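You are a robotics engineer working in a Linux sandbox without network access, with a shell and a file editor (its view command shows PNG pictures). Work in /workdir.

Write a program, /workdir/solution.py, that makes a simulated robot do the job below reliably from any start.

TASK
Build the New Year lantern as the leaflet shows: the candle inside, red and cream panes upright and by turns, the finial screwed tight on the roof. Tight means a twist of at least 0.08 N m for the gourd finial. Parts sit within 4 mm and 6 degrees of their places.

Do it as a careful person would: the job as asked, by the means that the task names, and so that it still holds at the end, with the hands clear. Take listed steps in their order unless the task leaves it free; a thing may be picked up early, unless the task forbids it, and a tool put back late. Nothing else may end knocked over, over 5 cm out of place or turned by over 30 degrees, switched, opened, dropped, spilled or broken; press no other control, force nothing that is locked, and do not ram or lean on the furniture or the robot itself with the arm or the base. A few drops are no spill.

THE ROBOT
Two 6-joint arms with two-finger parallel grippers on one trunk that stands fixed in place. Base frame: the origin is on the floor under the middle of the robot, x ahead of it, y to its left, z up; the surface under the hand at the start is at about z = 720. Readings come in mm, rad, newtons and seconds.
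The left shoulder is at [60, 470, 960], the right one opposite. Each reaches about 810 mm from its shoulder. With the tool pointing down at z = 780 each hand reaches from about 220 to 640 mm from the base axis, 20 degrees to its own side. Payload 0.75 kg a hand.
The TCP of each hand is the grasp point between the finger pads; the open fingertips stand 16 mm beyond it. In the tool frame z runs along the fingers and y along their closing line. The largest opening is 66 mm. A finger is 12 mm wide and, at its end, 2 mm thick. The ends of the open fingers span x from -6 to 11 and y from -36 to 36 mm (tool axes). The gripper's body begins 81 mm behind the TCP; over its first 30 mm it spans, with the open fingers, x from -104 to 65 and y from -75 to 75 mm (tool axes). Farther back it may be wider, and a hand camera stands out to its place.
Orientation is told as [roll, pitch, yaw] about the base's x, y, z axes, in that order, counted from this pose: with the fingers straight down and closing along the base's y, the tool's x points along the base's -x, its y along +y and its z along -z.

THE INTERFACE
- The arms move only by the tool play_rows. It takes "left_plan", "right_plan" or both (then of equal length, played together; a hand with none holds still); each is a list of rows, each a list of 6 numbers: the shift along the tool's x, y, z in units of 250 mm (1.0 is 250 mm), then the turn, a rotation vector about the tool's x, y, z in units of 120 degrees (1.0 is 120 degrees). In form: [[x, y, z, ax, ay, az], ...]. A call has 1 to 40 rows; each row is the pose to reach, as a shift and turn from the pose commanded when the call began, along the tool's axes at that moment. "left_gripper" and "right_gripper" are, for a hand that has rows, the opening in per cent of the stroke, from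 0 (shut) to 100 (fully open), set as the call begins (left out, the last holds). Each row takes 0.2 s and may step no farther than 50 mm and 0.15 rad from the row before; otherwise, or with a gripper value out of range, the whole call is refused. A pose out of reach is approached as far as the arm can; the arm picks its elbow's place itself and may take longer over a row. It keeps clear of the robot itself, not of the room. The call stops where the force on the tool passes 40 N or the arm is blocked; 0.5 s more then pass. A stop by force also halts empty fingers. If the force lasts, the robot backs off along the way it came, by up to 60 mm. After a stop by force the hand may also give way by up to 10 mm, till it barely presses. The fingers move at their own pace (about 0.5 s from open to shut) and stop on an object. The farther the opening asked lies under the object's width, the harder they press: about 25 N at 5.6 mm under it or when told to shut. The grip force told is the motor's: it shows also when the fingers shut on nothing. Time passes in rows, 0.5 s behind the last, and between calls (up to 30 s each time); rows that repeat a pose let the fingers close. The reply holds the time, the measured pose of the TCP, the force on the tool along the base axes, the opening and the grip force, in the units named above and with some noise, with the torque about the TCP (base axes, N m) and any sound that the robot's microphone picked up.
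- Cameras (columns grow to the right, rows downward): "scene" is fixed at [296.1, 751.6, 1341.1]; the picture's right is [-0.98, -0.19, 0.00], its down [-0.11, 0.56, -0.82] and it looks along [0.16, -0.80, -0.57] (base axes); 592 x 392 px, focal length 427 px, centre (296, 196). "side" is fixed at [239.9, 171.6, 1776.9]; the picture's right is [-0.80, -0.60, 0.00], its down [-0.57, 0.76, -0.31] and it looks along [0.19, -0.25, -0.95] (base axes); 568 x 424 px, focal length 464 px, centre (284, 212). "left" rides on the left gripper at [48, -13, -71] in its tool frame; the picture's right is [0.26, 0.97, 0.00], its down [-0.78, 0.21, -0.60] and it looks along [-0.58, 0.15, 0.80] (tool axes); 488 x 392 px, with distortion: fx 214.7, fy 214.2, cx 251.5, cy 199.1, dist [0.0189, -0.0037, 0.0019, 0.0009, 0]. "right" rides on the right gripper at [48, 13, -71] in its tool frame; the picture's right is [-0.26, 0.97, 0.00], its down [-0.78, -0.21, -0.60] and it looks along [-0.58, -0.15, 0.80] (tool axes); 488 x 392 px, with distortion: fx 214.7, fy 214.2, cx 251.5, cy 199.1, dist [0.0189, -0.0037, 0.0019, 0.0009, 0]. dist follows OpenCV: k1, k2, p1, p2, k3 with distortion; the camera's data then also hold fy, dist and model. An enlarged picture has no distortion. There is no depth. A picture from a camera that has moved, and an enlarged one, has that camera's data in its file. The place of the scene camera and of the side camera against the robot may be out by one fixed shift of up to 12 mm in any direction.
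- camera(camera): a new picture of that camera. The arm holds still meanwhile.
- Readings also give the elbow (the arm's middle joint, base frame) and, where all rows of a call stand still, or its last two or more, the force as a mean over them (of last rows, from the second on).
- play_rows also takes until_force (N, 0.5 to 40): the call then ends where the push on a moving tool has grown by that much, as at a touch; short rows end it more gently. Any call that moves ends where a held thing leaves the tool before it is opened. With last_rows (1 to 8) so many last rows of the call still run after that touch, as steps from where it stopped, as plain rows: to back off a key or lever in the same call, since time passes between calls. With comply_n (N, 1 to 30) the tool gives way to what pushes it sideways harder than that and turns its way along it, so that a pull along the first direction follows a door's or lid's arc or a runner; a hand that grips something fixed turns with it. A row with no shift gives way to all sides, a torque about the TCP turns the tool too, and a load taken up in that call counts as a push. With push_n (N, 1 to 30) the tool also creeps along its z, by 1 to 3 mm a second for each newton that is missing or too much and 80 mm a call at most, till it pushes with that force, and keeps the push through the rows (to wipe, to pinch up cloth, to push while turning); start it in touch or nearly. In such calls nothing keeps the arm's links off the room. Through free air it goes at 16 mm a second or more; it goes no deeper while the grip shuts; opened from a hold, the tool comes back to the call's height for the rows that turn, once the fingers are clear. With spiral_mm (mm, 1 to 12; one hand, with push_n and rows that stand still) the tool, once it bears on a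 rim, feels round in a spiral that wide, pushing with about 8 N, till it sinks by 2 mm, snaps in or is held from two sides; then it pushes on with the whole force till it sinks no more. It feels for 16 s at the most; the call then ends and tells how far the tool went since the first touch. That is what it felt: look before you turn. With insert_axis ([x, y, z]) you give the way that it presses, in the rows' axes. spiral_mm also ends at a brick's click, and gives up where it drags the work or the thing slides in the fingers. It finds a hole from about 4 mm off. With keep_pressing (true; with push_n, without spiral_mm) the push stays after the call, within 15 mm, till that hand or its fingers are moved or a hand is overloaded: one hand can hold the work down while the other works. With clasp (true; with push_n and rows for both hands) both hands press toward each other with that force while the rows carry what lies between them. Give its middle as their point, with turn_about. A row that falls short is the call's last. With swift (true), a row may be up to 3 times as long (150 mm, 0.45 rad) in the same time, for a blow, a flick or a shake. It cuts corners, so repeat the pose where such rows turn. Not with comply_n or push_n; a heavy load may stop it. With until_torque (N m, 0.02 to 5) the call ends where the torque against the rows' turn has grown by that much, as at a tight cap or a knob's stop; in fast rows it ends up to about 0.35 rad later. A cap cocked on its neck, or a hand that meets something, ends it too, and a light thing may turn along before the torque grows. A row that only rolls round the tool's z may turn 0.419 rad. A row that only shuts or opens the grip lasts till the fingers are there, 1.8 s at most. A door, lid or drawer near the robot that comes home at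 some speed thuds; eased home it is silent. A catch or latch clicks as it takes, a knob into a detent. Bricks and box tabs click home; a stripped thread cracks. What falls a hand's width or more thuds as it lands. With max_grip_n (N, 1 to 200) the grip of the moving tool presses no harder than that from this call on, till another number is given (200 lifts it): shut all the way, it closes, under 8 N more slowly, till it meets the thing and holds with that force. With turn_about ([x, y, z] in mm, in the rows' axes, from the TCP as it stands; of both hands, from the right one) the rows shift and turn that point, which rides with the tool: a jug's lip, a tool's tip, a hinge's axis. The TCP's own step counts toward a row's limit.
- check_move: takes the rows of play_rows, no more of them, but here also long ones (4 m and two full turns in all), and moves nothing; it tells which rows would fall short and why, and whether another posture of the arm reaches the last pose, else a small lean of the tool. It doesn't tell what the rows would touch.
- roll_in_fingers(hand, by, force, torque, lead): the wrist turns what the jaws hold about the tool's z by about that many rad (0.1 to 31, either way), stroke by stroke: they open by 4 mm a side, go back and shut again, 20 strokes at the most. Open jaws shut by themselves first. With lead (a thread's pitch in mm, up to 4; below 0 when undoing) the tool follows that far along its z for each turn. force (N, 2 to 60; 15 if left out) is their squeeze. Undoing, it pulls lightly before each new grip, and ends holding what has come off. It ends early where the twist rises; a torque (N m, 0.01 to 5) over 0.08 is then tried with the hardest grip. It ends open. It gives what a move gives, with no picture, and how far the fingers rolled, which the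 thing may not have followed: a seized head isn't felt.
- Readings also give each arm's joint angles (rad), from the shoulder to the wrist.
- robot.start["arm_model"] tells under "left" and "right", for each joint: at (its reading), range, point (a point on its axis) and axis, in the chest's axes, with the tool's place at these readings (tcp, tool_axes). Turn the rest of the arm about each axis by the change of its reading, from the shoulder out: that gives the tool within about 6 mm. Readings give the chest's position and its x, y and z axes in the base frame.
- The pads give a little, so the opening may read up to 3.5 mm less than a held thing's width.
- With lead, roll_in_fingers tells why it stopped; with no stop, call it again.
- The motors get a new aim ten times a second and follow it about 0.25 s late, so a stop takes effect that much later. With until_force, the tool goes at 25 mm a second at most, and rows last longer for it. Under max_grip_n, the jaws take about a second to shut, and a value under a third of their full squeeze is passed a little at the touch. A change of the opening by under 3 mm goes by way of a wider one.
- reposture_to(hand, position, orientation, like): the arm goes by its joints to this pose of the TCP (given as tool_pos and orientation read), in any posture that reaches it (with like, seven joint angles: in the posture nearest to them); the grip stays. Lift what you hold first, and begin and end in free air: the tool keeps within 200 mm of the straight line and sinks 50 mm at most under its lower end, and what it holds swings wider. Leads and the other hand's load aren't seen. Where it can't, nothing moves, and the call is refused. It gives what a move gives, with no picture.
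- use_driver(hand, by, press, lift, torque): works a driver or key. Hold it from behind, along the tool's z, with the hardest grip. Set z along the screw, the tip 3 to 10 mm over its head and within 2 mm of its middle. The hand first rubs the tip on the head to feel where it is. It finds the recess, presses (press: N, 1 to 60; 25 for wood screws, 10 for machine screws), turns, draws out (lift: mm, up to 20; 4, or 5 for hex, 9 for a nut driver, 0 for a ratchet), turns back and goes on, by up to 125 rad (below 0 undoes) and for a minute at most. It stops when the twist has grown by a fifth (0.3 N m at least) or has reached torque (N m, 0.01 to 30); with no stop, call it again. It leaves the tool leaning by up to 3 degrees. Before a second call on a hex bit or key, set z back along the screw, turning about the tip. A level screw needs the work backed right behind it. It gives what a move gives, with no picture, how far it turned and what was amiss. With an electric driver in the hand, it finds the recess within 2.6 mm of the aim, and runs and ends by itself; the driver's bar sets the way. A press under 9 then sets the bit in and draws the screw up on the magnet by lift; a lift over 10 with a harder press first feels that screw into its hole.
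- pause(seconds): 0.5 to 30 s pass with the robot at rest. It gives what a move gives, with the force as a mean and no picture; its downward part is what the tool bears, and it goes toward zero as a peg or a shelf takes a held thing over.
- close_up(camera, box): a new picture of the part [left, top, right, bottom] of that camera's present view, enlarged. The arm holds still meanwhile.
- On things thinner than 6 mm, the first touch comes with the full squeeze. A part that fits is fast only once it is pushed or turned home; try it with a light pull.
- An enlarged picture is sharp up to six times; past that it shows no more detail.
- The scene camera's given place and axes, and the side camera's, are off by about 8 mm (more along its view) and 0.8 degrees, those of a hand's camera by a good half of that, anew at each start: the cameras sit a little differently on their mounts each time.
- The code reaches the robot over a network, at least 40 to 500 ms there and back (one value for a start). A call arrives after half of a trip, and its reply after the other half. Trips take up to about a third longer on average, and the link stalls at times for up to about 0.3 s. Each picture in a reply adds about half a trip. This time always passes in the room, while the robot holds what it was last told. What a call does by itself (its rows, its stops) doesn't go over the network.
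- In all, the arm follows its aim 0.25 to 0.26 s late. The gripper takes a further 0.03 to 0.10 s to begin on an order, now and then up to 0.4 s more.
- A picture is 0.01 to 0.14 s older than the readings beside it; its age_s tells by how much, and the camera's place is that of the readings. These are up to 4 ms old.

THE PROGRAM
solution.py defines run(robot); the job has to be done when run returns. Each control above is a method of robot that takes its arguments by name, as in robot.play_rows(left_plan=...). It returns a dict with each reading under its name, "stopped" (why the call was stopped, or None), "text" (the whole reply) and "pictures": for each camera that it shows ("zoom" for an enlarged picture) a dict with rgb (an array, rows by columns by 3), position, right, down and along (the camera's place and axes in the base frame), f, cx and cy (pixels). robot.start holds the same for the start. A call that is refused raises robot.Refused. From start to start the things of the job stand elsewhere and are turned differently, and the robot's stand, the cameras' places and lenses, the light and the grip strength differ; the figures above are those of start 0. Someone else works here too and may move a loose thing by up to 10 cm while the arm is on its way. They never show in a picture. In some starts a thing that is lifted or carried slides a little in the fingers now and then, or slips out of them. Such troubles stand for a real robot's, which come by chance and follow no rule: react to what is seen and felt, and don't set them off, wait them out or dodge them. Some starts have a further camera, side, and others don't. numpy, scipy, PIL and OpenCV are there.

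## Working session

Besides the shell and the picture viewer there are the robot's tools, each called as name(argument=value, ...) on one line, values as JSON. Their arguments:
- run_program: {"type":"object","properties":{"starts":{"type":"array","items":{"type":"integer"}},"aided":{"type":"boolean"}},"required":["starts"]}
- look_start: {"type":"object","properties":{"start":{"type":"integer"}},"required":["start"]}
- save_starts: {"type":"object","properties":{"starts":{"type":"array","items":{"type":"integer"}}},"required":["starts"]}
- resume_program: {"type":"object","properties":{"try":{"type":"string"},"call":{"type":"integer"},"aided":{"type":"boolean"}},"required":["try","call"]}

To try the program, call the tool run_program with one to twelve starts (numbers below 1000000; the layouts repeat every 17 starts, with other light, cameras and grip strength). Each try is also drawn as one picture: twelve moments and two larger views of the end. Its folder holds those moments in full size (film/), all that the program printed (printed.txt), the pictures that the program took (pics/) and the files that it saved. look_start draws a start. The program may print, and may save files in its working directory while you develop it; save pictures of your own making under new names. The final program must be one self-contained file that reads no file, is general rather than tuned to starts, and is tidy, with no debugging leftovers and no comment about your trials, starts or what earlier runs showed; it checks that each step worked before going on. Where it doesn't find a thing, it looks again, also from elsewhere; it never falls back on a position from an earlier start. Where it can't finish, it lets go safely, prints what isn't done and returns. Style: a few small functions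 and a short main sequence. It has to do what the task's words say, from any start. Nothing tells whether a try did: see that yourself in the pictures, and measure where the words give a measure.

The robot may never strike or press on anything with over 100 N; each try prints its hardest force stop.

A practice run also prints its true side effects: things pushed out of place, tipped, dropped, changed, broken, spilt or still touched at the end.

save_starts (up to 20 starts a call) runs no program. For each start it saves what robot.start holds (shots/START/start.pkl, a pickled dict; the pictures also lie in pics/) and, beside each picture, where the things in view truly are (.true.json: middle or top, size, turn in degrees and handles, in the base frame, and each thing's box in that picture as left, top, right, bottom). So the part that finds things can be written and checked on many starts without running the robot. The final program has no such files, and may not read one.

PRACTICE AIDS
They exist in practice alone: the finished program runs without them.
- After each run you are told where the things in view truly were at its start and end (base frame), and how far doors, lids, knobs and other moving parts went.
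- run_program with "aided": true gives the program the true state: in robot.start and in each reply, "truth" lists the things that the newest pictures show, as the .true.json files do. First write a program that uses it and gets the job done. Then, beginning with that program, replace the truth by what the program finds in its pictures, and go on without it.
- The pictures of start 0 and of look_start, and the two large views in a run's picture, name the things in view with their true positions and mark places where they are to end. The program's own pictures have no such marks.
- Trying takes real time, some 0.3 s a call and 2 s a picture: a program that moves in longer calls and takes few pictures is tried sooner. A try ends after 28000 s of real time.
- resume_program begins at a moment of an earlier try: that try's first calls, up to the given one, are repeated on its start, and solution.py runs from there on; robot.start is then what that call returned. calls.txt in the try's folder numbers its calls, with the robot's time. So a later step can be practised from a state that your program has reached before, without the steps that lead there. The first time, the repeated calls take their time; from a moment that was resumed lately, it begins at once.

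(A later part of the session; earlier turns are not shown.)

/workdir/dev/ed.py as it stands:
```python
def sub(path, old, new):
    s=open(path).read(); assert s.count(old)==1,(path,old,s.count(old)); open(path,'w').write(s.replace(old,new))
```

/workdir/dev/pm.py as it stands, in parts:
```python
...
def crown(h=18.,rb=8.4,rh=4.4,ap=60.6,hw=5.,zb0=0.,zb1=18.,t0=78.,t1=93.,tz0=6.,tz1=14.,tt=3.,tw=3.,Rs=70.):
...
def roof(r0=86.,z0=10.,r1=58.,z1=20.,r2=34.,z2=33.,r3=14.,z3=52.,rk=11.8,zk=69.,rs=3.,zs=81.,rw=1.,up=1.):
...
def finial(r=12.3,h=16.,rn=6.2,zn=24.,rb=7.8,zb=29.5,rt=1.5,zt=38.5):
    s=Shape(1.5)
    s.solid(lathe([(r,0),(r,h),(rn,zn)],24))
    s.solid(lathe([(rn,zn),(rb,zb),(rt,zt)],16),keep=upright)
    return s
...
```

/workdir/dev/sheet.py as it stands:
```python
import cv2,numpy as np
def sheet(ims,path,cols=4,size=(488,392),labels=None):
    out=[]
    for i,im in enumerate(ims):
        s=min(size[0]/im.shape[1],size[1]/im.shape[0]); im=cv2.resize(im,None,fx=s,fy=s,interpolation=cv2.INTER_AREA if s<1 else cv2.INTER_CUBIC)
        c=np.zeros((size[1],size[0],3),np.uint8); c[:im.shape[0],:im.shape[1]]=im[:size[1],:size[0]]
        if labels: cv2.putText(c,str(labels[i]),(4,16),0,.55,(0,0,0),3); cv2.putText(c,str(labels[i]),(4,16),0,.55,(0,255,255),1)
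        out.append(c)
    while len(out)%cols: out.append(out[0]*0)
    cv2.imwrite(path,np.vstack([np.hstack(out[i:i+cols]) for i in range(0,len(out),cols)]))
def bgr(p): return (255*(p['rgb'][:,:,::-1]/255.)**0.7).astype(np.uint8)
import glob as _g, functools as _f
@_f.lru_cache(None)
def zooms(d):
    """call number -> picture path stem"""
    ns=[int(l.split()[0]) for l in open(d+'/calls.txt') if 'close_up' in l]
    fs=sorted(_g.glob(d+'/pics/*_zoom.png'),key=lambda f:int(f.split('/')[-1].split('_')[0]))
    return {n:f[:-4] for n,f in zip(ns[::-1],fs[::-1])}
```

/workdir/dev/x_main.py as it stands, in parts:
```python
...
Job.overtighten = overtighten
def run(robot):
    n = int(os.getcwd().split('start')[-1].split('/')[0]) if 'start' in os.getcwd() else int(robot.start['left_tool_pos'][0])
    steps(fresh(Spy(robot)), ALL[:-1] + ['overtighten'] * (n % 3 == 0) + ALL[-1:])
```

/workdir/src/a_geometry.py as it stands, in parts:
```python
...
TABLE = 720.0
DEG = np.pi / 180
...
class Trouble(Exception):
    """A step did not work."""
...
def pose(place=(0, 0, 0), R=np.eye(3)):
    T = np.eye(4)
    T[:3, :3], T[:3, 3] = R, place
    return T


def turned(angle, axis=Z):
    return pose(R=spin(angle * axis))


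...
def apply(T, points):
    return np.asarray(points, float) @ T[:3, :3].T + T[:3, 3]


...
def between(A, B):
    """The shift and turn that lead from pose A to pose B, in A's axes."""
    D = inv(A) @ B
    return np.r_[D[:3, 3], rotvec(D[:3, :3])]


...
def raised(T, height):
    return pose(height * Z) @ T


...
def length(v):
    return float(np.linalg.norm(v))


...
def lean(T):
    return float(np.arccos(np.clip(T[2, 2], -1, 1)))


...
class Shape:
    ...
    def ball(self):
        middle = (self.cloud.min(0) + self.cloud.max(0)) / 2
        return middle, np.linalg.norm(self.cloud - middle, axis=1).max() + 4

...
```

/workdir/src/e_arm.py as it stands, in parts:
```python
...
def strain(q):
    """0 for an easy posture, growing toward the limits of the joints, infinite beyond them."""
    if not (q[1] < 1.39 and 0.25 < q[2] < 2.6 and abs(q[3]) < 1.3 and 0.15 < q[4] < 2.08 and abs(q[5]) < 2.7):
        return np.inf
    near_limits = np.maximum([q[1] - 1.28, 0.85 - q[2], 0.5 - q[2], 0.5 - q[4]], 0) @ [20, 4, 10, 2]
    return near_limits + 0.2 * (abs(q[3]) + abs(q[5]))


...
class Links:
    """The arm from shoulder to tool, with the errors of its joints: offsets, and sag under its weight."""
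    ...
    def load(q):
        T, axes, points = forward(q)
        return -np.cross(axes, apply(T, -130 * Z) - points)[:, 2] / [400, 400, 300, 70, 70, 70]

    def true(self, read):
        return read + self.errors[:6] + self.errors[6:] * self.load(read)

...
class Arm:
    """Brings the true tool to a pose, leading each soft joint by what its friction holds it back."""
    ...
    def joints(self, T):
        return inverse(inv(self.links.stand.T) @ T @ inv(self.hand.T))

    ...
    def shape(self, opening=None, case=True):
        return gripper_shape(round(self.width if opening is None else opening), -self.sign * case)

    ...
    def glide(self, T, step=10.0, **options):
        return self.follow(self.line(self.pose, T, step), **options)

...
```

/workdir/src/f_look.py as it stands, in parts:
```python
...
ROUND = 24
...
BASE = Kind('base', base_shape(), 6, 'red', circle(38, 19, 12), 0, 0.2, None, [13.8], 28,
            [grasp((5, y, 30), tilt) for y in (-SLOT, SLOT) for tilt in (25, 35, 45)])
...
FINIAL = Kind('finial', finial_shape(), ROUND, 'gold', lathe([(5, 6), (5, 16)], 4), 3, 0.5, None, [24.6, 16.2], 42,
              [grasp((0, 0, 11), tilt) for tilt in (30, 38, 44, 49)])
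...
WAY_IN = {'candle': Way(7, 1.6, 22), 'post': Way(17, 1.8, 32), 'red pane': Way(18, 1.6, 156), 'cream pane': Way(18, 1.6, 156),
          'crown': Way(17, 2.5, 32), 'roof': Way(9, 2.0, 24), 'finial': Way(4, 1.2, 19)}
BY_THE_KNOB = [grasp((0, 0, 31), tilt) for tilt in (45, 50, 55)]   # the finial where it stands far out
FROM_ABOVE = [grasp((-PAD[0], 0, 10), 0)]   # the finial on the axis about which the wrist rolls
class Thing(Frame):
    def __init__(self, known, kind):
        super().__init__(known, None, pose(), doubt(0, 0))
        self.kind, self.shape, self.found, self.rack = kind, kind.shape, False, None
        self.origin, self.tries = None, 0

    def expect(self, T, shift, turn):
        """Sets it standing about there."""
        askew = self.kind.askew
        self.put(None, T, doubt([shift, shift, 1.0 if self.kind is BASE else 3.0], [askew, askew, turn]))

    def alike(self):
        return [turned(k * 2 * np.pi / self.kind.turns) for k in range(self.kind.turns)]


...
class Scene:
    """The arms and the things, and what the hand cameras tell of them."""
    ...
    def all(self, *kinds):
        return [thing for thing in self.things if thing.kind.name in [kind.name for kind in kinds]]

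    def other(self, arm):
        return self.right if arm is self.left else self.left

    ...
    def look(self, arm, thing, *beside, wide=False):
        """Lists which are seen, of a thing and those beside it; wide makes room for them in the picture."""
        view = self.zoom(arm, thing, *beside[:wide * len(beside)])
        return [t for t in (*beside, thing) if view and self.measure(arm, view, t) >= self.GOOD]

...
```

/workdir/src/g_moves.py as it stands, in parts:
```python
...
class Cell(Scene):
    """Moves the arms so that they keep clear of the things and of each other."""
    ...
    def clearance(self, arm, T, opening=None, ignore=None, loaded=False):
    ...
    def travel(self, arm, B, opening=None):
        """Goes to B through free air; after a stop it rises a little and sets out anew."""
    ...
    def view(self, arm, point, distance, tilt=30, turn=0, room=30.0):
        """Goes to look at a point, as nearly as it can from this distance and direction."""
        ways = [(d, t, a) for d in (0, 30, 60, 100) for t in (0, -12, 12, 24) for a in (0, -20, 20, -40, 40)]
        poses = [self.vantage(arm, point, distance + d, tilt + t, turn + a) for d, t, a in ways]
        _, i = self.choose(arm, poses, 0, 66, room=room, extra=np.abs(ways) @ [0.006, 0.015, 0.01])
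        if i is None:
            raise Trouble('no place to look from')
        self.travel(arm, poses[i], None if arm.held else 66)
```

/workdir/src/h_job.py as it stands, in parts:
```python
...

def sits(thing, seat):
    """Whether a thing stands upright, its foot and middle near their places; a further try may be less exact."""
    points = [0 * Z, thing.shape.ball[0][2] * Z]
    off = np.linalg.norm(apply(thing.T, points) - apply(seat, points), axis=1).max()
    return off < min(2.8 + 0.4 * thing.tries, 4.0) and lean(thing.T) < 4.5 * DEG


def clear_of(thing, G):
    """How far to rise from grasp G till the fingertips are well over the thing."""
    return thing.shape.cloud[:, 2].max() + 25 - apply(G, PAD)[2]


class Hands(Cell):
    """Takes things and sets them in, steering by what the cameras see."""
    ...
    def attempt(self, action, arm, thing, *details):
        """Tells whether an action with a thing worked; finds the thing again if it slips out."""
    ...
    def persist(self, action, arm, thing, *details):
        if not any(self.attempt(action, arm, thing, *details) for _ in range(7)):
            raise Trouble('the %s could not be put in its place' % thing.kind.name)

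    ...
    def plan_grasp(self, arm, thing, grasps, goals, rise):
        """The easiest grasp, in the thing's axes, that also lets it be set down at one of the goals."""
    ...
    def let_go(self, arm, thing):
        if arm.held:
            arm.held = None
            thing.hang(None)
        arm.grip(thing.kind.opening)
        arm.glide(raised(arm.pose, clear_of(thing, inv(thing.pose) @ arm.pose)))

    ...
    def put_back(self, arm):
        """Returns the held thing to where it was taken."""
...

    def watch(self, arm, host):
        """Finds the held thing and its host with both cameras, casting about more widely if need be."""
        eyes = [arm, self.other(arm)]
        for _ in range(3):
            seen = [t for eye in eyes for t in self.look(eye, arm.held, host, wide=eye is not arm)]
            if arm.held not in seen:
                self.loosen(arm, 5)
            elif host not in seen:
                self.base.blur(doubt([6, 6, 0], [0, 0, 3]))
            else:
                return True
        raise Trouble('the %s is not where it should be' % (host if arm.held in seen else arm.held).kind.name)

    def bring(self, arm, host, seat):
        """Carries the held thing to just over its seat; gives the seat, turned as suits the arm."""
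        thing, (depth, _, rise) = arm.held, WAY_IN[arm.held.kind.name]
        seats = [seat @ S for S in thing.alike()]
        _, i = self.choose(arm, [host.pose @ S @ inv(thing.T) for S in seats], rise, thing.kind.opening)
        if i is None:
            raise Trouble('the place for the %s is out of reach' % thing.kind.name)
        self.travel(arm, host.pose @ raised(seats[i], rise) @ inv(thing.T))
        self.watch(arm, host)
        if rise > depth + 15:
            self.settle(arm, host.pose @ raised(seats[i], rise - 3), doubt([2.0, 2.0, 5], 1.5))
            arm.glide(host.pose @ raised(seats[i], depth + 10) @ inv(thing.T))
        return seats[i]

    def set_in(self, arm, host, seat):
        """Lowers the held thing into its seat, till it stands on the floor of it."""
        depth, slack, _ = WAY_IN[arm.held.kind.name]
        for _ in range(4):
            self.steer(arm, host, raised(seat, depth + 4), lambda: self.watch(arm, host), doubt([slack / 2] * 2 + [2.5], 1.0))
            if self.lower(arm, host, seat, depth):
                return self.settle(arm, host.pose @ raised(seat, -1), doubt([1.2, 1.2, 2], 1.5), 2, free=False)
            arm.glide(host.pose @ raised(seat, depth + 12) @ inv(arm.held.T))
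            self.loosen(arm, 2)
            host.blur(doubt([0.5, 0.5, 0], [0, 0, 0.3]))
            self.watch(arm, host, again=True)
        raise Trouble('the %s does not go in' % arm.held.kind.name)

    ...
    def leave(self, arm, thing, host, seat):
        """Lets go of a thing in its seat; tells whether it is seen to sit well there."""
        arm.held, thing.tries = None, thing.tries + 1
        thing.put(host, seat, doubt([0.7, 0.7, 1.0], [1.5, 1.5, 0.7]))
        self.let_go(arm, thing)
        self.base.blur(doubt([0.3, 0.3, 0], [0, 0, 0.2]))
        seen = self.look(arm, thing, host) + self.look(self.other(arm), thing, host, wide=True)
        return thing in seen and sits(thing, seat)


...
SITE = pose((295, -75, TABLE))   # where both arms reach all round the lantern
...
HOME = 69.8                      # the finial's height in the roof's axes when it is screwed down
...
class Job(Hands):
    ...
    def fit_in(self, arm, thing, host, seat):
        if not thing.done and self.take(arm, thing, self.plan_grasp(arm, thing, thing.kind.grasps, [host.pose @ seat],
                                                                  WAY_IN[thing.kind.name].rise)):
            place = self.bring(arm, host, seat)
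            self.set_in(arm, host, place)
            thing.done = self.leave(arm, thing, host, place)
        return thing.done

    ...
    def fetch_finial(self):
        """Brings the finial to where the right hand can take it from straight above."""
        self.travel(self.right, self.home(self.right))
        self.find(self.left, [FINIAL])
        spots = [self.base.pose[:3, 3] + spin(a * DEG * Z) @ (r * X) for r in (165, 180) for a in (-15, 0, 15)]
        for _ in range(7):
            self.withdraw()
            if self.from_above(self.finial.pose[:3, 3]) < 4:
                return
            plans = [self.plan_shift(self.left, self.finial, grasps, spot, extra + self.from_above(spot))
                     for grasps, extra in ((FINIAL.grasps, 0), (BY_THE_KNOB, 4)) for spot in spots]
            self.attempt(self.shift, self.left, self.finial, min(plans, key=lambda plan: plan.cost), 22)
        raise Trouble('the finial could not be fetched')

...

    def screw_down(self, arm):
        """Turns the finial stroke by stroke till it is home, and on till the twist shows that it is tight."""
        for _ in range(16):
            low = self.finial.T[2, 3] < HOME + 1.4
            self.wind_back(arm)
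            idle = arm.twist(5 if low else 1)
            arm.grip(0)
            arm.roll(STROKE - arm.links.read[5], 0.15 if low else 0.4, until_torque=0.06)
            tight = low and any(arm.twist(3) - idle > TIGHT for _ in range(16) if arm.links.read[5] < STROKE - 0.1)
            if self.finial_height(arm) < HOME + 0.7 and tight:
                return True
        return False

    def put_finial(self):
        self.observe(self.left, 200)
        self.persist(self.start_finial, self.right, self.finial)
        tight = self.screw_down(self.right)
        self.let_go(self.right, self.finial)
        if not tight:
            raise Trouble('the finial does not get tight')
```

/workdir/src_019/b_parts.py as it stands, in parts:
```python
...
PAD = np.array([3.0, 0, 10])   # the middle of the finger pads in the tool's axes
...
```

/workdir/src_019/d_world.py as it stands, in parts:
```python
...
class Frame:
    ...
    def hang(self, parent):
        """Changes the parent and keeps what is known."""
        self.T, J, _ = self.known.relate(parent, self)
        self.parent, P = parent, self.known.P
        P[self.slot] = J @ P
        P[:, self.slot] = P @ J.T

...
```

```bash
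cd /workdir && python3 - <<'E'
exec(open('dev/ed.py').read())
p='src/g_moves.py'
sub(p,'''        """Goes to look at a point, as nearly as it can from this distance and direction."""''','''        """Goes to look at a point, as nearly as it can from this distance and direction; tells whether it could."""''')
sub(p,'''        if i is None:
            raise Trouble('no place to look from')
        self.travel(arm, poses[i], None if arm.held else 66)
''','''        if i is not None:
            self.travel(arm, poses[i], 66)
        return i is not None
''')
p='src/f_look.py'
sub(p,'''        self.origin, self.tries = None, 0
''','''        self.origin, self.seat, self.tries, self.done = None, None, 0, False
''')
sub(p,'''    def alike(self):''','''    def sits(self):
        """Whether it sits straight, its foot and middle near their places; a further try may be less exact."""
        points, turn = [0 * Z, self.shape.ball[0][2] * Z], between(self.seat, self.T)[3:]
        off = np.linalg.norm(apply(self.T, points) - apply(self.seat, points), axis=1).max()
        return off < min(2.4 + 0.4 * self.tries, 4.0) and length(turn * [1, 1, self.kind.turns < ROUND]) < 5 * DEG

    def alike(self):''')
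p='src/h_job.py'
s=open(p).read(); a=s.index('def sits('); b=s.index('def clear_of('); open(p,'w').write(s[:a]+s[b:])
sub(p,'''        arm.held, thing.tries = None, thing.tries + 1
''','''        arm.held, thing.seat, thing.tries = None, seat, thing.tries + 1
''')
sub(p,"return thing in seen and sits(thing, seat)","return thing in seen and thing.sits()")
sub(p,'''    def watch(self, arm, host):
        """Finds the held thing and its host with both cameras, casting about more widely if need be."""
        eyes = [arm, self.other(arm)]
        for _ in range(3):
            seen = [t for eye in eyes for t in self.look(eye, arm.held, host, wide=eye is not arm)]
''','''    def watch(self, arm, host, in_doubt=False):
        """Finds the held thing and its host with both cameras; in doubt, the other hand's goes first."""
        for again in in_doubt, True, True:
            eyes = [self.other(arm), arm] if again else [arm, self.other(arm)]
            seen = [t for eye in eyes for t in self.look(eye, arm.held, host, wide=eye is not arm)]
''')
sub(p,"self.watch(arm, host, again=True)","self.watch(arm, host, in_doubt=True)")
sub(p,'''        if not thing.done and self.take(arm, thing, self.plan_grasp(arm, thing, thing.kind.grasps, [host.pose @ seat],
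                                                                  WAY_IN[thing.kind.name].rise)):
''','''        rise = WAY_IN[thing.kind.name].rise
        if not thing.done and self.take(arm, thing, self.plan_grasp(arm, thing, thing.kind.grasps, [host.pose @ seat], rise)):
''')
sub(p,'''        self.persist(self.start_finial, self.right, self.finial)
        tight = self.screw_down(self.right)
        self.let_go(self.right, self.finial)
        if not tight:
            raise Trouble('the finial does not get tight')
''','''        self.persist(self.start_finial, self.right, self.finial)
        tight = self.attempt(self.screw_down, self.right, self.finial)
        self.let_go(self.right, self.finial)
        if not tight:
            raise Trouble('the finial does not get tight')
        if not (self.roof.sits() and self.crown.sits()):
            raise Trouble('the roof has shifted')

    def carry_out(self, step):
        """Tells whether a step worked; if not, it says why and empties the hands."""
        try:
            step()
            return True
        except (Trouble, self.robot.Refused) as trouble:
            print('%s: %s' % (step.__name__, trouble))
        for arm in (arm for arm in self.arms if arm.held):
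            thing = arm.held
            try:
                self.put_back(arm)
            except (Trouble, self.robot.Refused):
                arm.held = None
                thing.hang(None)
                arm.glide(raised(arm.pose, TABLE - thing.pose[2, 3]), until_force=15)
                self.let_go(arm, thing)
        return False
''')
sub(p,"def screw_down(self, arm):","def screw_down(self, arm, finial):")
sub(p,"low = self.finial.T[2, 3] < HOME + 1.4","low = finial.T[2, 3] < HOME + 1.4")
open('src/i_run.py','w').write('''

def run(robot):
    job = Job(robot)
    steps = [job.get_ready, job.draw_base_near, job.put_candle, job.put_posts, job.put_panes,
             job.put_crown, job.put_roof, job.fetch_finial, job.put_finial]
    while steps and (job.carry_out(steps[0]) or job.carry_out(steps[0])):
        steps.pop(0)
    job.carry_out(job.withdraw)
    print('Not done: ' + ', '.join(step.__name__ for step in steps) if steps else 'The lantern is built.')
''')
E
cat > dev/t_plan.py <<'E'
"""offline planning on all layouts with a perfect robot: t_plan.py [-v] [site=x,y] [base=x,y] [fin=x,y] N..."""
import sys,glob,pickle,time,json
for p in sorted(glob.glob('/workdir/src/*.py')): exec(open(p).read())
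np.set_printoptions(precision=2,suppress=True,linewidth=200)
V='-v' in sys.argv
OPT={a.split('=')[0]:eval(a.split('=')[1]) for a in sys.argv[1:] if '=' in a}
if 'site' in OPT: SITE[:2,3]=OPT['site']
def truth(n):
    out={}
    for f in glob.glob(f'/workdir/shots/{n}/pics/*.true.json'):
        for t in json.load(open(f))['things']: out[tuple(t['centre'])]=t
    return list(out.values())
ROWS=[0]; WORST={}
def follow(s,path,opening=None,free=True,**k):
    bad=[q for q in path if not(q[1]<1.41 and 0.25<q[2]<2.65 and abs(q[3])<3 and 0.1<q[4]<2.15 and abs(q[5])<2.95)]
    if bad: print('   LIMIT',s.side,s.held and s.held.kind.name,len(bad),bad[len(bad)//2])
    ROWS[0]+=len(path)+5
    s.links.read=path[-1].copy()
    if opening is not None: s.width=opening
Arm.follow=follow; Arm.anchor=lambda s:None
Arm.roll=lambda *a,**k:None; Job.screw_down=lambda *a:True
def grip(s,o,**k): s.width=o if o else s.want
Arm.grip=grip
Scene.look=lambda s,arm,t,*a,**k:[t,*a]; Scene.look_at_fingers=lambda s,a:True
def search(s,arm,kinds):
    for t in s.all(*kinds): t.found=True
Scene.search=search
ot=Hands.take
def take(s,arm,t,plan,*a,**k):
    arm.want=t.kind.widths[0]-1
    if plan.cost<np.inf:
        WORST[t.kind.name]=max(WORST.get(t.kind.name,0),plan.cost); G=plan.grasp
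        if V or plan.cost>4 or t.kind is BASE: print('   grasp',arm.side,t.kind.name,t.pose[:2,3].round(),'->',plan.goal[:2,3].round(),'cost %.2f'%plan.cost,'tilt %.0f z %.0f'%(180-lean(G)/DEG,apply(G,PAD)[2]),'q',arm.joints(t.pose@G),arm.joints(plan.goal@G),'gap %.0f %.0f'%(s.clearance(arm,t.pose@G,t.kind.opening,t),s.clearance(arm,plan.goal@G,t.kind.opening,t)))
    return ot(s,arm,t,plan,*a,**k)
Hands.take=take
otr=Cell.travel
def tr(s,arm,B,*a,**k):
    t=time.time(); r=ROWS[0]; otr(s,arm,B,*a,**k)
    if V or time.time()-t>6: print('      travel',arm.side,B[:3,3].round(),'rows',ROWS[0]-r,'q',arm.links.read,'cpu %.1f'%(time.time()-t))
Cell.travel=tr
FIN={0:(666,113),6:(670,63),13:(675,80),5:(767,287)}
STEPS=OPT.get('steps') or ['get_ready','draw_base_near','put_candle','put_posts','put_panes','put_crown','put_roof','fetch_finial','put_finial','withdraw']
for n in [int(a) for a in sys.argv[1:] if a.isdigit()]:
    class R: start=pickle.load(open(f'/workdir/shots/{n}/start.pkl','rb')); Refused=KeyError
    J=Job(R); tt=truth(n); ROWS[0]=0; t0=time.time(); WORST.clear()
    for t in J.things:
        if t.kind is FINIAL:
            y0=np.mean([x['centre'][1] for x in truth(n) if 'post' in x['name']])-315; t.expect(pose((*OPT.get('fin',FIN.get(n,(680,y0+220))),722)),1,1); continue
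        m=next(x for x in tt if all(w in x['name'] for w in t.kind.name.split())); tt.remove(m)
        if t.kind is BASE and 'base' in OPT: m['centre'][:2]=OPT['base']
        t.expect(pose((*m['centre'][:2],m['centre'][2]-m['size'][2]/2))@turned((m['yaw']+90*('pane' in m['name']))*DEG),1,1)
    try:
        for step in STEPS:
            if V: print(step)
            getattr(J,step)()
        print(n,'ok rows',ROWS[0],'cpu %.0f'%(time.time()-t0),{k:round(v,1) for k,v in WORST.items()})
    except Trouble as e: print(n,'TROUBLE',step,e)
E
(python3 dev/t_plan.py 0 6 5 > tmp/a.txt 2>&1 &  python3 dev/t_plan.py 13 1 4 > tmp/b.txt 2>&1; wait); cat tmp/a.txt tmp/b.txt
```

```text
   grasp right base [535. -50.] -> [295. -75.] cost 0.52 tilt 25 z 30 q [ 0.64  1.16  0.91 -0.08  0.65  0.18] [ 0.82  0.85  1.56  0.65  0.5  -1.29] gap 25 25
   grasp left finial [666. 113.] -> [460. -75.] cost 4.00 tilt 44 z 11 q [-0.53  1.33  0.74  0.03  0.3  -0.03] [-0.84  1.28  0.87 -0.87  0.42  1.17] gap 25 8
0 ok rows 3134 cpu 9 {'base': np.float64(0.5), 'candle': np.float64(1.1), 'post': np.float64(1.1), 'red pane': np.float64(0.8), 'cream pane': np.float64(1.6), 'crown': np.float64(0.6), 'roof': np.float64(0.1), 'finial': np.float64(4.0)}
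   grasp right base [535. -50.] -> [295. -75.] cost 0.52 tilt 25 z 30 q [ 0.64  1.16  0.91 -0.08  0.65  0.18] [ 0.82  0.85  1.56  0.65  0.5  -1.29] gap 25 25
6 TROUBLE fetch_finial the finial is out of reach
   grasp right base [334.  12.] -> [295. -75.] cost 0.72 tilt 25 z 30 q [ 0.88  1.05  1.13  0.4   0.63 -0.87] [ 0.82  0.84  1.56  0.65  0.5  -1.29] gap 25 25
5 TROUBLE fetch_finial the finial is out of reach
   grasp right base [535.   0.] -> [295. -75.] cost 0.86 tilt 35 z 30 q [ 0.72  1.19  0.9  -0.26  0.46  0.4 ] [ 0.79  1.07  1.16  0.72  1.05 -1.99] gap 25 25
   grasp left finial [675.  80.] -> [475. -75.] cost 9.27 tilt 50 z 31 q [-0.58  1.37  0.65  0.17  0.25 -0.2 ] [-0.81  1.26  0.9  -1.15  0.41  1.45] gap 25 17
13 ok rows 3110 cpu 8 {'base': np.float64(0.9), 'candle': np.float64(0.8), 'post': np.float64(1.1), 'red pane': np.float64(1.4), 'cream pane': np.float64(0.8), 'crown': np.float64(0.8), 'roof': np.float64(0.1), 'finial': np.float64(9.3)}
   grasp left base [535.  50.] -> [295. -75.] cost 1.07 tilt 25 z 30 q [-0.64  1.16  0.91  0.08  0.65 -0.18] [-1.06  1.04  1.15  0.01  0.52 -0.03] gap 25 25
   grasp left finial [680. 270.] -> [454. -32.] cost 4.76 tilt 30 z 11 q [-0.32  1.22  0.86  0.06  0.54 -0.1 ] [-0.79  1.28  0.75 -0.52  0.79  1.09] gap 25 25
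   grasp right finial [454. -32.] -> [295. -75.] cost 4.10 tilt 0 z 10 q [ 0.84  1.38  0.46 -0.    1.3   0.31] [ 1.03  0.56  1.16  0.    1.42 -0.01] gap 23 13
1 ok rows 3130 cpu 9 {'base': np.float64(1.1), 'candle': np.float64(0.6), 'post': np.float64(1.2), 'red pane': np.float64(0.9), 'cream pane': np.float64(0.9), 'crown': np.float64(0.7), 'roof': np.float64(0.2), 'finial': np.float64(4.8)}
   grasp left base [535.  50.] -> [295. -75.] cost 1.07 tilt 25 z 30 q [-0.64  1.16  0.91  0.08  0.65 -0.18] [-1.06  1.04  1.15  0.01  0.52 -0.03] gap 25 25
   grasp left finial [680. 270.] -> [454. -32.] cost 4.70 tilt 30 z 11 q [-0.32  1.23  0.86  0.06  0.54 -0.1 ] [-0.79  1.28  0.75 -0.52  0.79  1.09] gap 25 25
   grasp right finial [454. -32.] -> [295. -75.] cost 4.02 tilt 0 z 10 q [ 0.84  1.37  0.47 -0.    1.3   0.31] [ 1.03  0.56  1.16  0.    1.42 -0.01] gap 23 13
4 ok rows 3122 cpu 8 {'base': np.float64(1.1), 'candle': np.float64(0.6), 'post': np.float64(1.3), 'red pane': np.float64(0.9), 'cream pane': np.float64(0.9), 'crown': np.float64(0.7), 'roof': np.float64(0.0), 'finial': np.float64(4.7)}
```

```bash
cd /workdir && cat dev/drift.py | head -20; python3 - <<'E'
exec(open('/workdir/dev/offline.py').read())
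def moves(run):
    out=[]
    with open('/workdir/runs/%s/moves.pkl'%run,'rb') as f:
        try:
            while 1: out.append(pickle.load(f))
        except EOFError: pass
    return out
for run in ['019_start5','019_start6','019_start13','019_start1','019_start4']:
    for m in moves(run):
        if m['path'][:,1].max()>1.38: print(run,m['n'],m['side'],'want',m['path'][-1].round(3),'got',m['q1'].round(3),'load %.2f'%Links.load(m['q1'])[1],m['stopped'] and 'stop')
E
grep -h "confirm finial.*True" runs/0*/log.txt | cut -c1-150
```

```text
import sys,pickle,glob,numpy as np
np.set_printoptions(precision=1,suppress=True,linewidth=220)
def moves(run):
    out=[]
    with open('/workdir/runs/%s/moves.pkl'%run,'rb') as f:
        while True:
            try: out.append(pickle.load(f))
            except EOFError: return out
if __name__=='__main__':
    M=[m for m in moves(sys.argv[1]) if m['side'][0]==sys.argv[2]]
    for a,b in zip(M,M[1:]):
        if int(sys.argv[3])<=a['n']<=int(sys.argv[4]):
            print(a['n'],len(a['path']),'by',((a['path'][-1]-a['q0'])*1e3).round(),'miss',(a['q1']-a['path'][-1])*1e3,'drift',(b['q0']-a['q1'])*1e3,'sag',a['sag'][1:3]*1e3,'play',a['play'][1:3]*1e3, 'q',a['q1'].round(2).tolist()[:5])
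019_start5 574 left want [-0.24  1.4   0.66 -0.1   0.21  0.08] got [-0.24  1.39  0.67 -0.11  0.2   0.09] load 1.55 None
019_start5 576 left want [-0.24  1.4   0.65 -0.09  0.22  0.08] got [-0.25  1.4   0.67 -0.1   0.21  0.08] load 1.55 None
019_start5 577 left want [-0.24  1.4   0.65 -0.09  0.22  0.08] got [-0.24  1.4   0.66 -0.07  0.22  0.05] load 1.55 None
019_start5 578 left want [-0.24  1.4   0.65 -0.09  0.22  0.08] got [-0.24  1.4   0.64 -0.07  0.23  0.05] load 1.55 None
019_start5 581 left want [-0.24  1.3   0.7  -0.06  0.28  0.04] got [-0.24  1.3   0.7  -0.07  0.28  0.05] load 1.55 None
019_start6 494 left want [-0.61  1.47  0.51  0.24  0.35 -0.26] got [-0.61  1.42  0.56  0.25  0.36 -0.27] load 1.57 None
019_start6 495 left want [-0.61  1.47  0.51  0.24  0.35 -0.26] got [-0.61  1.42  0.57  0.25  0.35 -0.27] load 1.57 None
019_start6 496 left want [-0.61  1.47  0.51  0.24  0.35 -0.26] got [-0.61  1.42  0.61  0.26  0.33 -0.28] load 1.55 None
019_start6 497 left want [-0.61  1.47  0.51  0.24  0.35 -0.26] got [-0.61  1.4   0.65  0.27  0.3  -0.3 ] load 1.54 None
019_start6 499 left want [-0.61  1.47  0.5   0.24  0.36 -0.26] got [-0.61  1.38  0.7   0.32  0.27 -0.34] load 1.53 None
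019_start6 500 left want [-0.61  1.47  0.5   0.24  0.36 -0.26] got [-0.61  1.35  0.77  0.33  0.23 -0.34] load 1.51 None
019_start6 501 left want [-0.61  1.47  0.5   0.24  0.36 -0.26] got [-0.6   1.32  0.82  0.38  0.18 -0.39] load 1.50 stop
019_start6 504 left want [-0.61  1.47  0.5   0.24  0.37 -0.26] got [-0.61  1.42  0.63  0.28  0.29 -0.3 ] load 1.55 None
019_start6 505 left want [-0.61  1.47  0.5   0.24  0.37 -0.26] got [-0.6   1.41  0.67  0.29  0.24 -0.31] load 1.54 None
019_start6 506 left want [-0.61  1.47  0.5   0.24  0.37 -0.26] got [-0.6   1.38  0.74  0.36  0.16 -0.36] load 1.52 None
019_start6 507 left want [-0.61  1.47  0.5   0.24  0.37 -0.26] got [-0.59  1.35  0.83  0.71  0.04 -0.67] load 1.50 None
019_start6 509 left want [-0.61  1.46  0.51  0.24  0.37 -0.26] got [-0.59  1.35  0.84  0.68  0.03 -0.64] load 1.50 None
019_start6 510 left want [-0.61  1.46  0.51  0.24  0.37 -0.26] got [-0.59  1.34  0.86  1.03  0.01 -0.99] load 1.49 None
019_start6 511 left want [-0.61  1.46  0.51  0.24  0.37 -0.26] got [-0.59  1.34  0.87  1.05  0.01 -1.01] load 1.49 None
019_start6 512 left want [-0.61  1.46  0.51  0.24  0.37 -0.26] got [-0.59  1.34  0.87  1.21  0.01 -1.17] load 1.49 None
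019_start6 538 left want [-0.61  1.47  0.51  0.23  0.37 -0.26] got [-0.61  1.42  0.57  0.23  0.37 -0.25] load 1.56 None
019_start6 539 left want [-0.61  1.47  0.51  0.23  0.37 -0.26] got [-0.61  1.42  0.61  0.23  0.35 -0.25] load 1.55 None
019_start6 540 left want [-0.61  1.47  0.51  0.23  0.37 -0.26] got [-0.61  1.4   0.65  0.24  0.32 -0.26] load 1.54 None
019_start6 541 left want [-0.61  1.47  0.51  0.23  0.37 -0.26] got [-0.6   1.37  0.71  0.24  0.28 -0.25] load 1.53 None
019_start6 543 left want [-0.61  1.47  0.51  0.23  0.38 -0.25] got [-0.6   1.34  0.78  0.24  0.23 -0.26] load 1.51 stop
019_start6 546 left want [-0.61  1.47  0.5   0.22  0.38 -0.25] got [-0.6   1.35  0.76  0.23  0.24 -0.24] load 1.52 stop
019_start6 549 left want [-0.61  1.47  0.5   0.22  0.38 -0.25] got [-0.61  1.41  0.65  0.24  0.29 -0.26] load 1.54 None
019_start6 550 left want [-0.61  1.47  0.5   0.22  0.38 -0.25] got [-0.6   1.39  0.69  0.26  0.23 -0.27] load 1.53 None
019_start6 551 left want [-0.61  1.47  0.5   0.22  0.38 -0.25] got [-0.6   1.36  0.76  0.28  0.17 -0.28] load 1.52 None
019_start6 552 left want [-0.61  1.47  0.5   0.22  0.38 -0.25] got [-0.59  1.34  0.84  0.35  0.06 -0.33] load 1.50 None
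019_start6 561 left want [-0.61  1.48  0.48  0.22  0.39 -0.24] got [-0.61  1.42  0.54  0.2   0.41 -0.23] load 1.57 None
019_start6 562 left want [-0.61  1.48  0.48  0.22  0.39 -0.24] got [-0.61  1.42  0.56  0.2   0.41 -0.23] load 1.56 None
019_start6 563 left want [-0.61  1.48  0.48  0.22  0.39 -0.24] got [-0.61  1.41  0.61  0.21  0.37 -0.23] load 1.55 None
019_start6 564 left want [-0.61  1.48  0.48  0.22  0.39 -0.24] got [-0.61  1.38  0.66  0.22  0.36 -0.24] load 1.54 None
019_start6 566 left want [-0.61  1.48  0.48  0.22  0.39 -0.24] got [-0.61  1.35  0.72  0.21  0.36 -0.23] load 1.52 stop
019_start6 569 left want [-0.61  1.48  0.48  0.22  0.4  -0.24] got [-0.61  1.38  0.67  0.2   0.36 -0.23] load 1.53 stop
019_start6 572 left want [-0.61  1.48  0.48  0.22  0.4  -0.24] got [-0.61  1.4   0.63  0.21  0.36 -0.24] load 1.55 None
019_start6 573 left want [-0.61  1.48  0.48  0.22  0.4  -0.24] got [-0.61  1.39  0.66  0.22  0.34 -0.24] load 1.54 None
019_start6 574 left want [-0.61  1.48  0.48  0.22  0.4  -0.24] got [-0.61  1.36  0.72  0.22  0.32 -0.24] load 1.52 None
019_start6 575 left want [-0.61  1.48  0.48  0.22  0.4  -0.24] got [-0.6   1.31  0.82  0.21  0.26 -0.22] load 1.49 stop
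019_start6 578 left want [-0.61  1.48  0.48  0.22  0.4  -0.24] got [-0.6   1.33  0.79  0.21  0.27 -0.22] load 1.50 stop
019_start6 585 left want [-0.61  1.48  0.47  0.22  0.4  -0.24] got [-0.61  1.42  0.54  0.21  0.42 -0.23] load 1.57 None
019_start6 586 left want [-0.61  1.48  0.47  0.22  0.4  -0.24] got [-0.61  1.42  0.57  0.22  0.41 -0.24] load 1.56 None
019_start6 587 left want [-0.61  1.48  0.47  0.22  0.4  -0.24] got [-0.61  1.41  0.6   0.24  0.39 -0.27] load 1.55 None
019_start6 588 left want [-0.61  1.48  0.47  0.22  0.4  -0.24] got [-0.61  1.39  0.65  0.23  0.38 -0.27] load 1.54 None
019_start6 590 left want [-0.61  1.48  0.48  0.22  0.4  -0.24] got [-0.61  1.35  0.72  0.23  0.35 -0.27] load 1.52 stop
019_start6 593 left want [-0.61  1.48  0.48  0.22  0.4  -0.24] got [-0.61  1.38  0.67  0.22  0.36 -0.26] load 1.53 stop
019_start6 596 left want [-0.61  1.48  0.48  0.22  0.4  -0.24] got [-0.61  1.4   0.63  0.22  0.38 -0.25] load 1.54 stop
019_start6 599 left want [-0.61  1.48  0.48  0.22  0.4  -0.24] got [-0.61  1.41  0.62  0.23  0.38 -0.27] load 1.55 None
019_start6 600 left want [-0.61  1.48  0.48  0.22  0.4  -0.24] got [-0.61  1.38  0.67  0.24  0.35 -0.27] load 1.54 None
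019_start6 601 left want [-0.61  1.48  0.48  0.22  0.4  -0.24] got [-0.61  1.36  0.71  0.24  0.34 -0.27] load 1.52 stop
[48 75]   confirm finial [662.5 117.5 723. ] True 0.58 [665.61 114.51 720.4 ]
[50 77]   confirm finial [672.5  80.  723. ] True 0.63 [674.72  77.97 721.86]
[52 90]   confirm finial [755. 295. 723.] True 0.63 [758.25 293.72 721.26]
[416 529 241]   confirm finial [667.5 112.5 723. ] True 0.61 [666.84 112.96 722.29]
[413 526 363]   confirm finial [665. 115. 723.] True 0.61 [666.73 113.23 722.15]
[420 531 389]   confirm finial [665. 115. 723.] True 0.63 [666.58 113.19 722.03]
[503 760 1814]   confirm finial [672.5 167.5 723. ] True 0.64 [671.13 167.99 724.97]
[572 1090 2432]   confirm finial [757.5 290.  723. ] True 0.64 [758.05 292.03 721.55]
[492 891 2046]   confirm finial [670.   62.5 723. ] True 0.61 [670.14  63.16 722.58]
[533 934 2106]   confirm finial [677.5  57.5 723. ] True 0.59 [665.5   63.58 720.93]
[657 1072 2537]   confirm finial [680.  217.5 723. ] True 0.61 [677.33 218.06 724.93]
```

```bash
cd /workdir && python3 - <<'E'
exec(open('dev/ed.py').read())
sub('src/e_arm.py','q[1] < 1.39 and 0.25 < q[2] < 2.6 and abs(q[3]) < 1.3 and 0.15 < q[4]','q[1] < 1.41 and 0.25 < q[2] < 2.6 and abs(q[3]) < 1.3 and 0.13 < q[4]')
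sub('src/f_look.py','for tilt in (45, 50, 55)]','for tilt in range(46, 59, 3)]')
sub('src/h_job.py','for r in (165, 180) for a in (-15, 0, 15)]','for r in (168, 183) for a in (-14, -7, 0, 7)]')
sub('src/h_job.py','(BY_THE_KNOB, 4))','(BY_THE_KNOB, 2))')
sub('dev/t_plan.py','5:(767,287)','5:(758,292)')
sub('dev/t_plan.py',"plan.cost>4 or t.kind is BASE","plan.cost>3 or t.kind in (BASE,FINIAL)")
sub('dev/t_plan.py',"k:round(v,1)","k:round(float(v),1)")
E
for s in 285,-70 295,-75; do (python3 dev/t_plan.py site=$s 0 6 5 13 1 2 > tmp/a$s.txt 2>&1 &) ; done; sleep 75; cat tmp/a285,-70.txt tmp/a295,-75.txt | grep -v "grasp .* base"
```

```text
   grasp left finial [666. 113.] -> [453. -70.] cost 3.93 tilt 49 z 31 q [-0.53  1.27  0.86  0.05  0.16 -0.06] [-0.77  1.28  0.84 -1.09  0.66  1.58] gap 25 25
   grasp right finial [453. -70.] -> [285. -70.] cost 0.63 tilt 0 z 10 q [ 0.79  1.22  0.77 -0.    1.14  0.53] [ 1.06  0.56  1.16 -0.    1.42  0.01] gap 25 13
0 ok rows 3117 cpu 10 {'base': 0.5, 'candle': 1.1, 'post': 0.8, 'red pane': 0.8, 'cream pane': 1.6, 'crown': 0.6, 'roof': 0.1, 'finial': 3.9}
   grasp left finial [670.  63.] -> [468. -70.] cost 8.25 tilt 49 z 31 q [-0.61  1.4   0.57  0.2   0.32 -0.24] [-0.81  1.23  0.95 -1.15  0.4   1.46] gap 25 19
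   grasp right finial [468. -70.] -> [285. -70.] cost 0.97 tilt 0 z 10 q [ 0.78  1.27  0.67 -0.    1.19  0.25] [ 1.06  0.56  1.16 -0.    1.42  0.01] gap 25 13
6 ok rows 3106 cpu 9 {'base': 0.5, 'candle': 1.1, 'post': 0.8, 'red pane': 0.8, 'cream pane': 1.6, 'crown': 0.8, 'roof': 0.1, 'finial': 8.2}
5 TROUBLE fetch_finial the finial is out of reach
   grasp left finial [675.  80.] -> [468. -70.] cost 7.37 tilt 49 z 31 q [-0.58  1.37  0.63  0.14  0.28 -0.17] [-0.81  1.23  0.94 -1.15  0.4   1.46] gap 25 19
   grasp right finial [468. -70.] -> [285. -70.] cost 0.97 tilt 0 z 10 q [ 0.78  1.27  0.68 -0.    1.19  0.25] [ 1.06  0.56  1.16 -0.    1.42  0.01] gap 25 13
13 ok rows 3117 cpu 9 {'base': 0.9, 'candle': 0.9, 'post': 0.8, 'red pane': 1.7, 'cream pane': 0.7, 'crown': 0.7, 'roof': 0.2, 'finial': 7.4}
   grasp left finial [680. 270.] -> [453. -70.] cost 2.03 tilt 38 z 11 q [-0.2   1.23  0.91 -0.72  0.54  1.12] [-0.86  1.27  0.83 -0.59  0.5   0.9 ] gap 25 8
   grasp right finial [453. -70.] -> [285. -70.] cost 0.64 tilt 0 z 10 q [ 0.79  1.22  0.77 -0.    1.15  0.53] [ 1.06  0.56  1.16 -0.    1.42  0.01] gap 23 13
1 ok rows 3097 cpu 9 {'base': 1.1, 'candle': 0.7, 'post': 1.0, 'red pane': 0.9, 'cream pane': 0.9, 'crown': 0.7, 'roof': 0.2, 'finial': 2.0}
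   grasp left finial [680. 220.] -> [453. -70.] cost 2.14 tilt 44 z 11 q [-0.28  1.26  0.91 -0.92  0.44  1.26] [-0.85  1.25  0.93 -0.93  0.4   1.23] gap 25 11
   grasp right finial [453. -70.] -> [285. -70.] cost 0.63 tilt 0 z 10 q [ 0.79  1.22  0.77 -0.    1.14  0.53] [ 1.06  0.56  1.16 -0.    1.42  0.01] gap 25 13
2 ok rows 3127 cpu 10 {'base': 0.9, 'candle': 0.9, 'post': 0.8, 'red pane': 1.7, 'cream pane': 0.7, 'crown': 0.7, 'roof': 0.1, 'finial': 2.1}
   grasp left finial [666. 113.] -> [462. -55.] cost 4.46 tilt 44 z 11 q [-0.53  1.33  0.74  0.03  0.3  -0.03] [-0.81  1.23  0.97 -0.98  0.41  1.32] gap 25 18
   grasp right finial [462. -55.] -> [295. -75.] cost 1.74 tilt 0 z 10 q [ 0.8   1.31  0.61 -0.    1.23  0.28] [ 1.03  0.56  1.16  0.    1.42 -0.01] gap 25 13
0 ok rows 3144 cpu 10 {'base': 0.5, 'candle': 1.1, 'post': 1.1, 'red pane': 0.8, 'cream pane': 1.6, 'crown': 0.6, 'roof': 0.1, 'finial': 4.5}
   grasp left finial [670.  63.] -> [478. -75.] cost 8.19 tilt 52 z 31 q [-0.61  1.39  0.64  0.31  0.22 -0.35] [-0.8   1.27  0.91 -1.27  0.41  1.57] gap 25 25
   grasp right finial [478. -75.] -> [295. -75.] cost 1.32 tilt 0 z 10 q [ 0.76  1.29  0.64 -0.    1.21  0.23] [ 1.03  0.56  1.16  0.    1.42 -0.01] gap 25 13
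6 ok rows 3139 cpu 9 {'base': 0.5, 'candle': 1.1, 'post': 1.1, 'red pane': 0.8, 'cream pane': 1.6, 'crown': 0.8, 'roof': 0.1, 'finial': 8.2}
5 TROUBLE fetch_finial the finial is out of reach
   grasp left finial [675.  80.] -> [463. -75.] cost 7.78 tilt 49 z 31 q [-0.58  1.37  0.63  0.14  0.28 -0.17] [-0.83  1.23  0.94 -1.14  0.39  1.44] gap 25 9
   grasp right finial [463. -75.] -> [295. -75.] cost 0.75 tilt 0 z 10 q [ 0.78  1.24  0.74 -0.    1.16  0.51] [ 1.03  0.56  1.16  0.    1.42 -0.01] gap 21 13
13 ok rows 3110 cpu 9 {'base': 0.9, 'candle': 0.8, 'post': 1.1, 'red pane': 1.4, 'cream pane': 0.8, 'crown': 0.8, 'roof': 0.1, 'finial': 7.8}
   grasp left finial [680. 270.] -> [462. -55.] cost 2.79 tilt 38 z 11 q [-0.2   1.23  0.91 -0.72  0.54  1.12] [-0.83  1.25  0.88 -0.64  0.5   0.97] gap 25 11
   grasp right finial [462. -55.] -> [295. -75.] cost 1.78 tilt 0 z 10 q [ 0.8   1.31  0.6  -0.    1.23  0.28] [ 1.03  0.56  1.16  0.    1.42 -0.01] gap 23 13
1 ok rows 3080 cpu 9 {'base': 1.1, 'candle': 0.6, 'post': 1.2, 'red pane': 0.9, 'cream pane': 0.9, 'crown': 0.7, 'roof': 0.2, 'finial': 2.8}
   grasp left finial [680. 220.] -> [463. -75.] cost 2.32 tilt 44 z 11 q [-0.28  1.26  0.91 -0.92  0.44  1.26] [-0.84  1.29  0.85 -0.86  0.43  1.16] gap 25 11
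   grasp right finial [463. -75.] -> [295. -75.] cost 0.76 tilt 0 z 10 q [ 0.78  1.24  0.74 -0.    1.16  0.51] [ 1.03  0.56  1.16  0.    1.42 -0.01] gap 21 13
2 ok rows 3128 cpu 10 {'base': 0.9, 'candle': 0.8, 'post': 1.1, 'red pane': 1.4, 'cream pane': 0.8, 'crown': 0.8, 'roof': 0.0, 'finial': 2.3}
```

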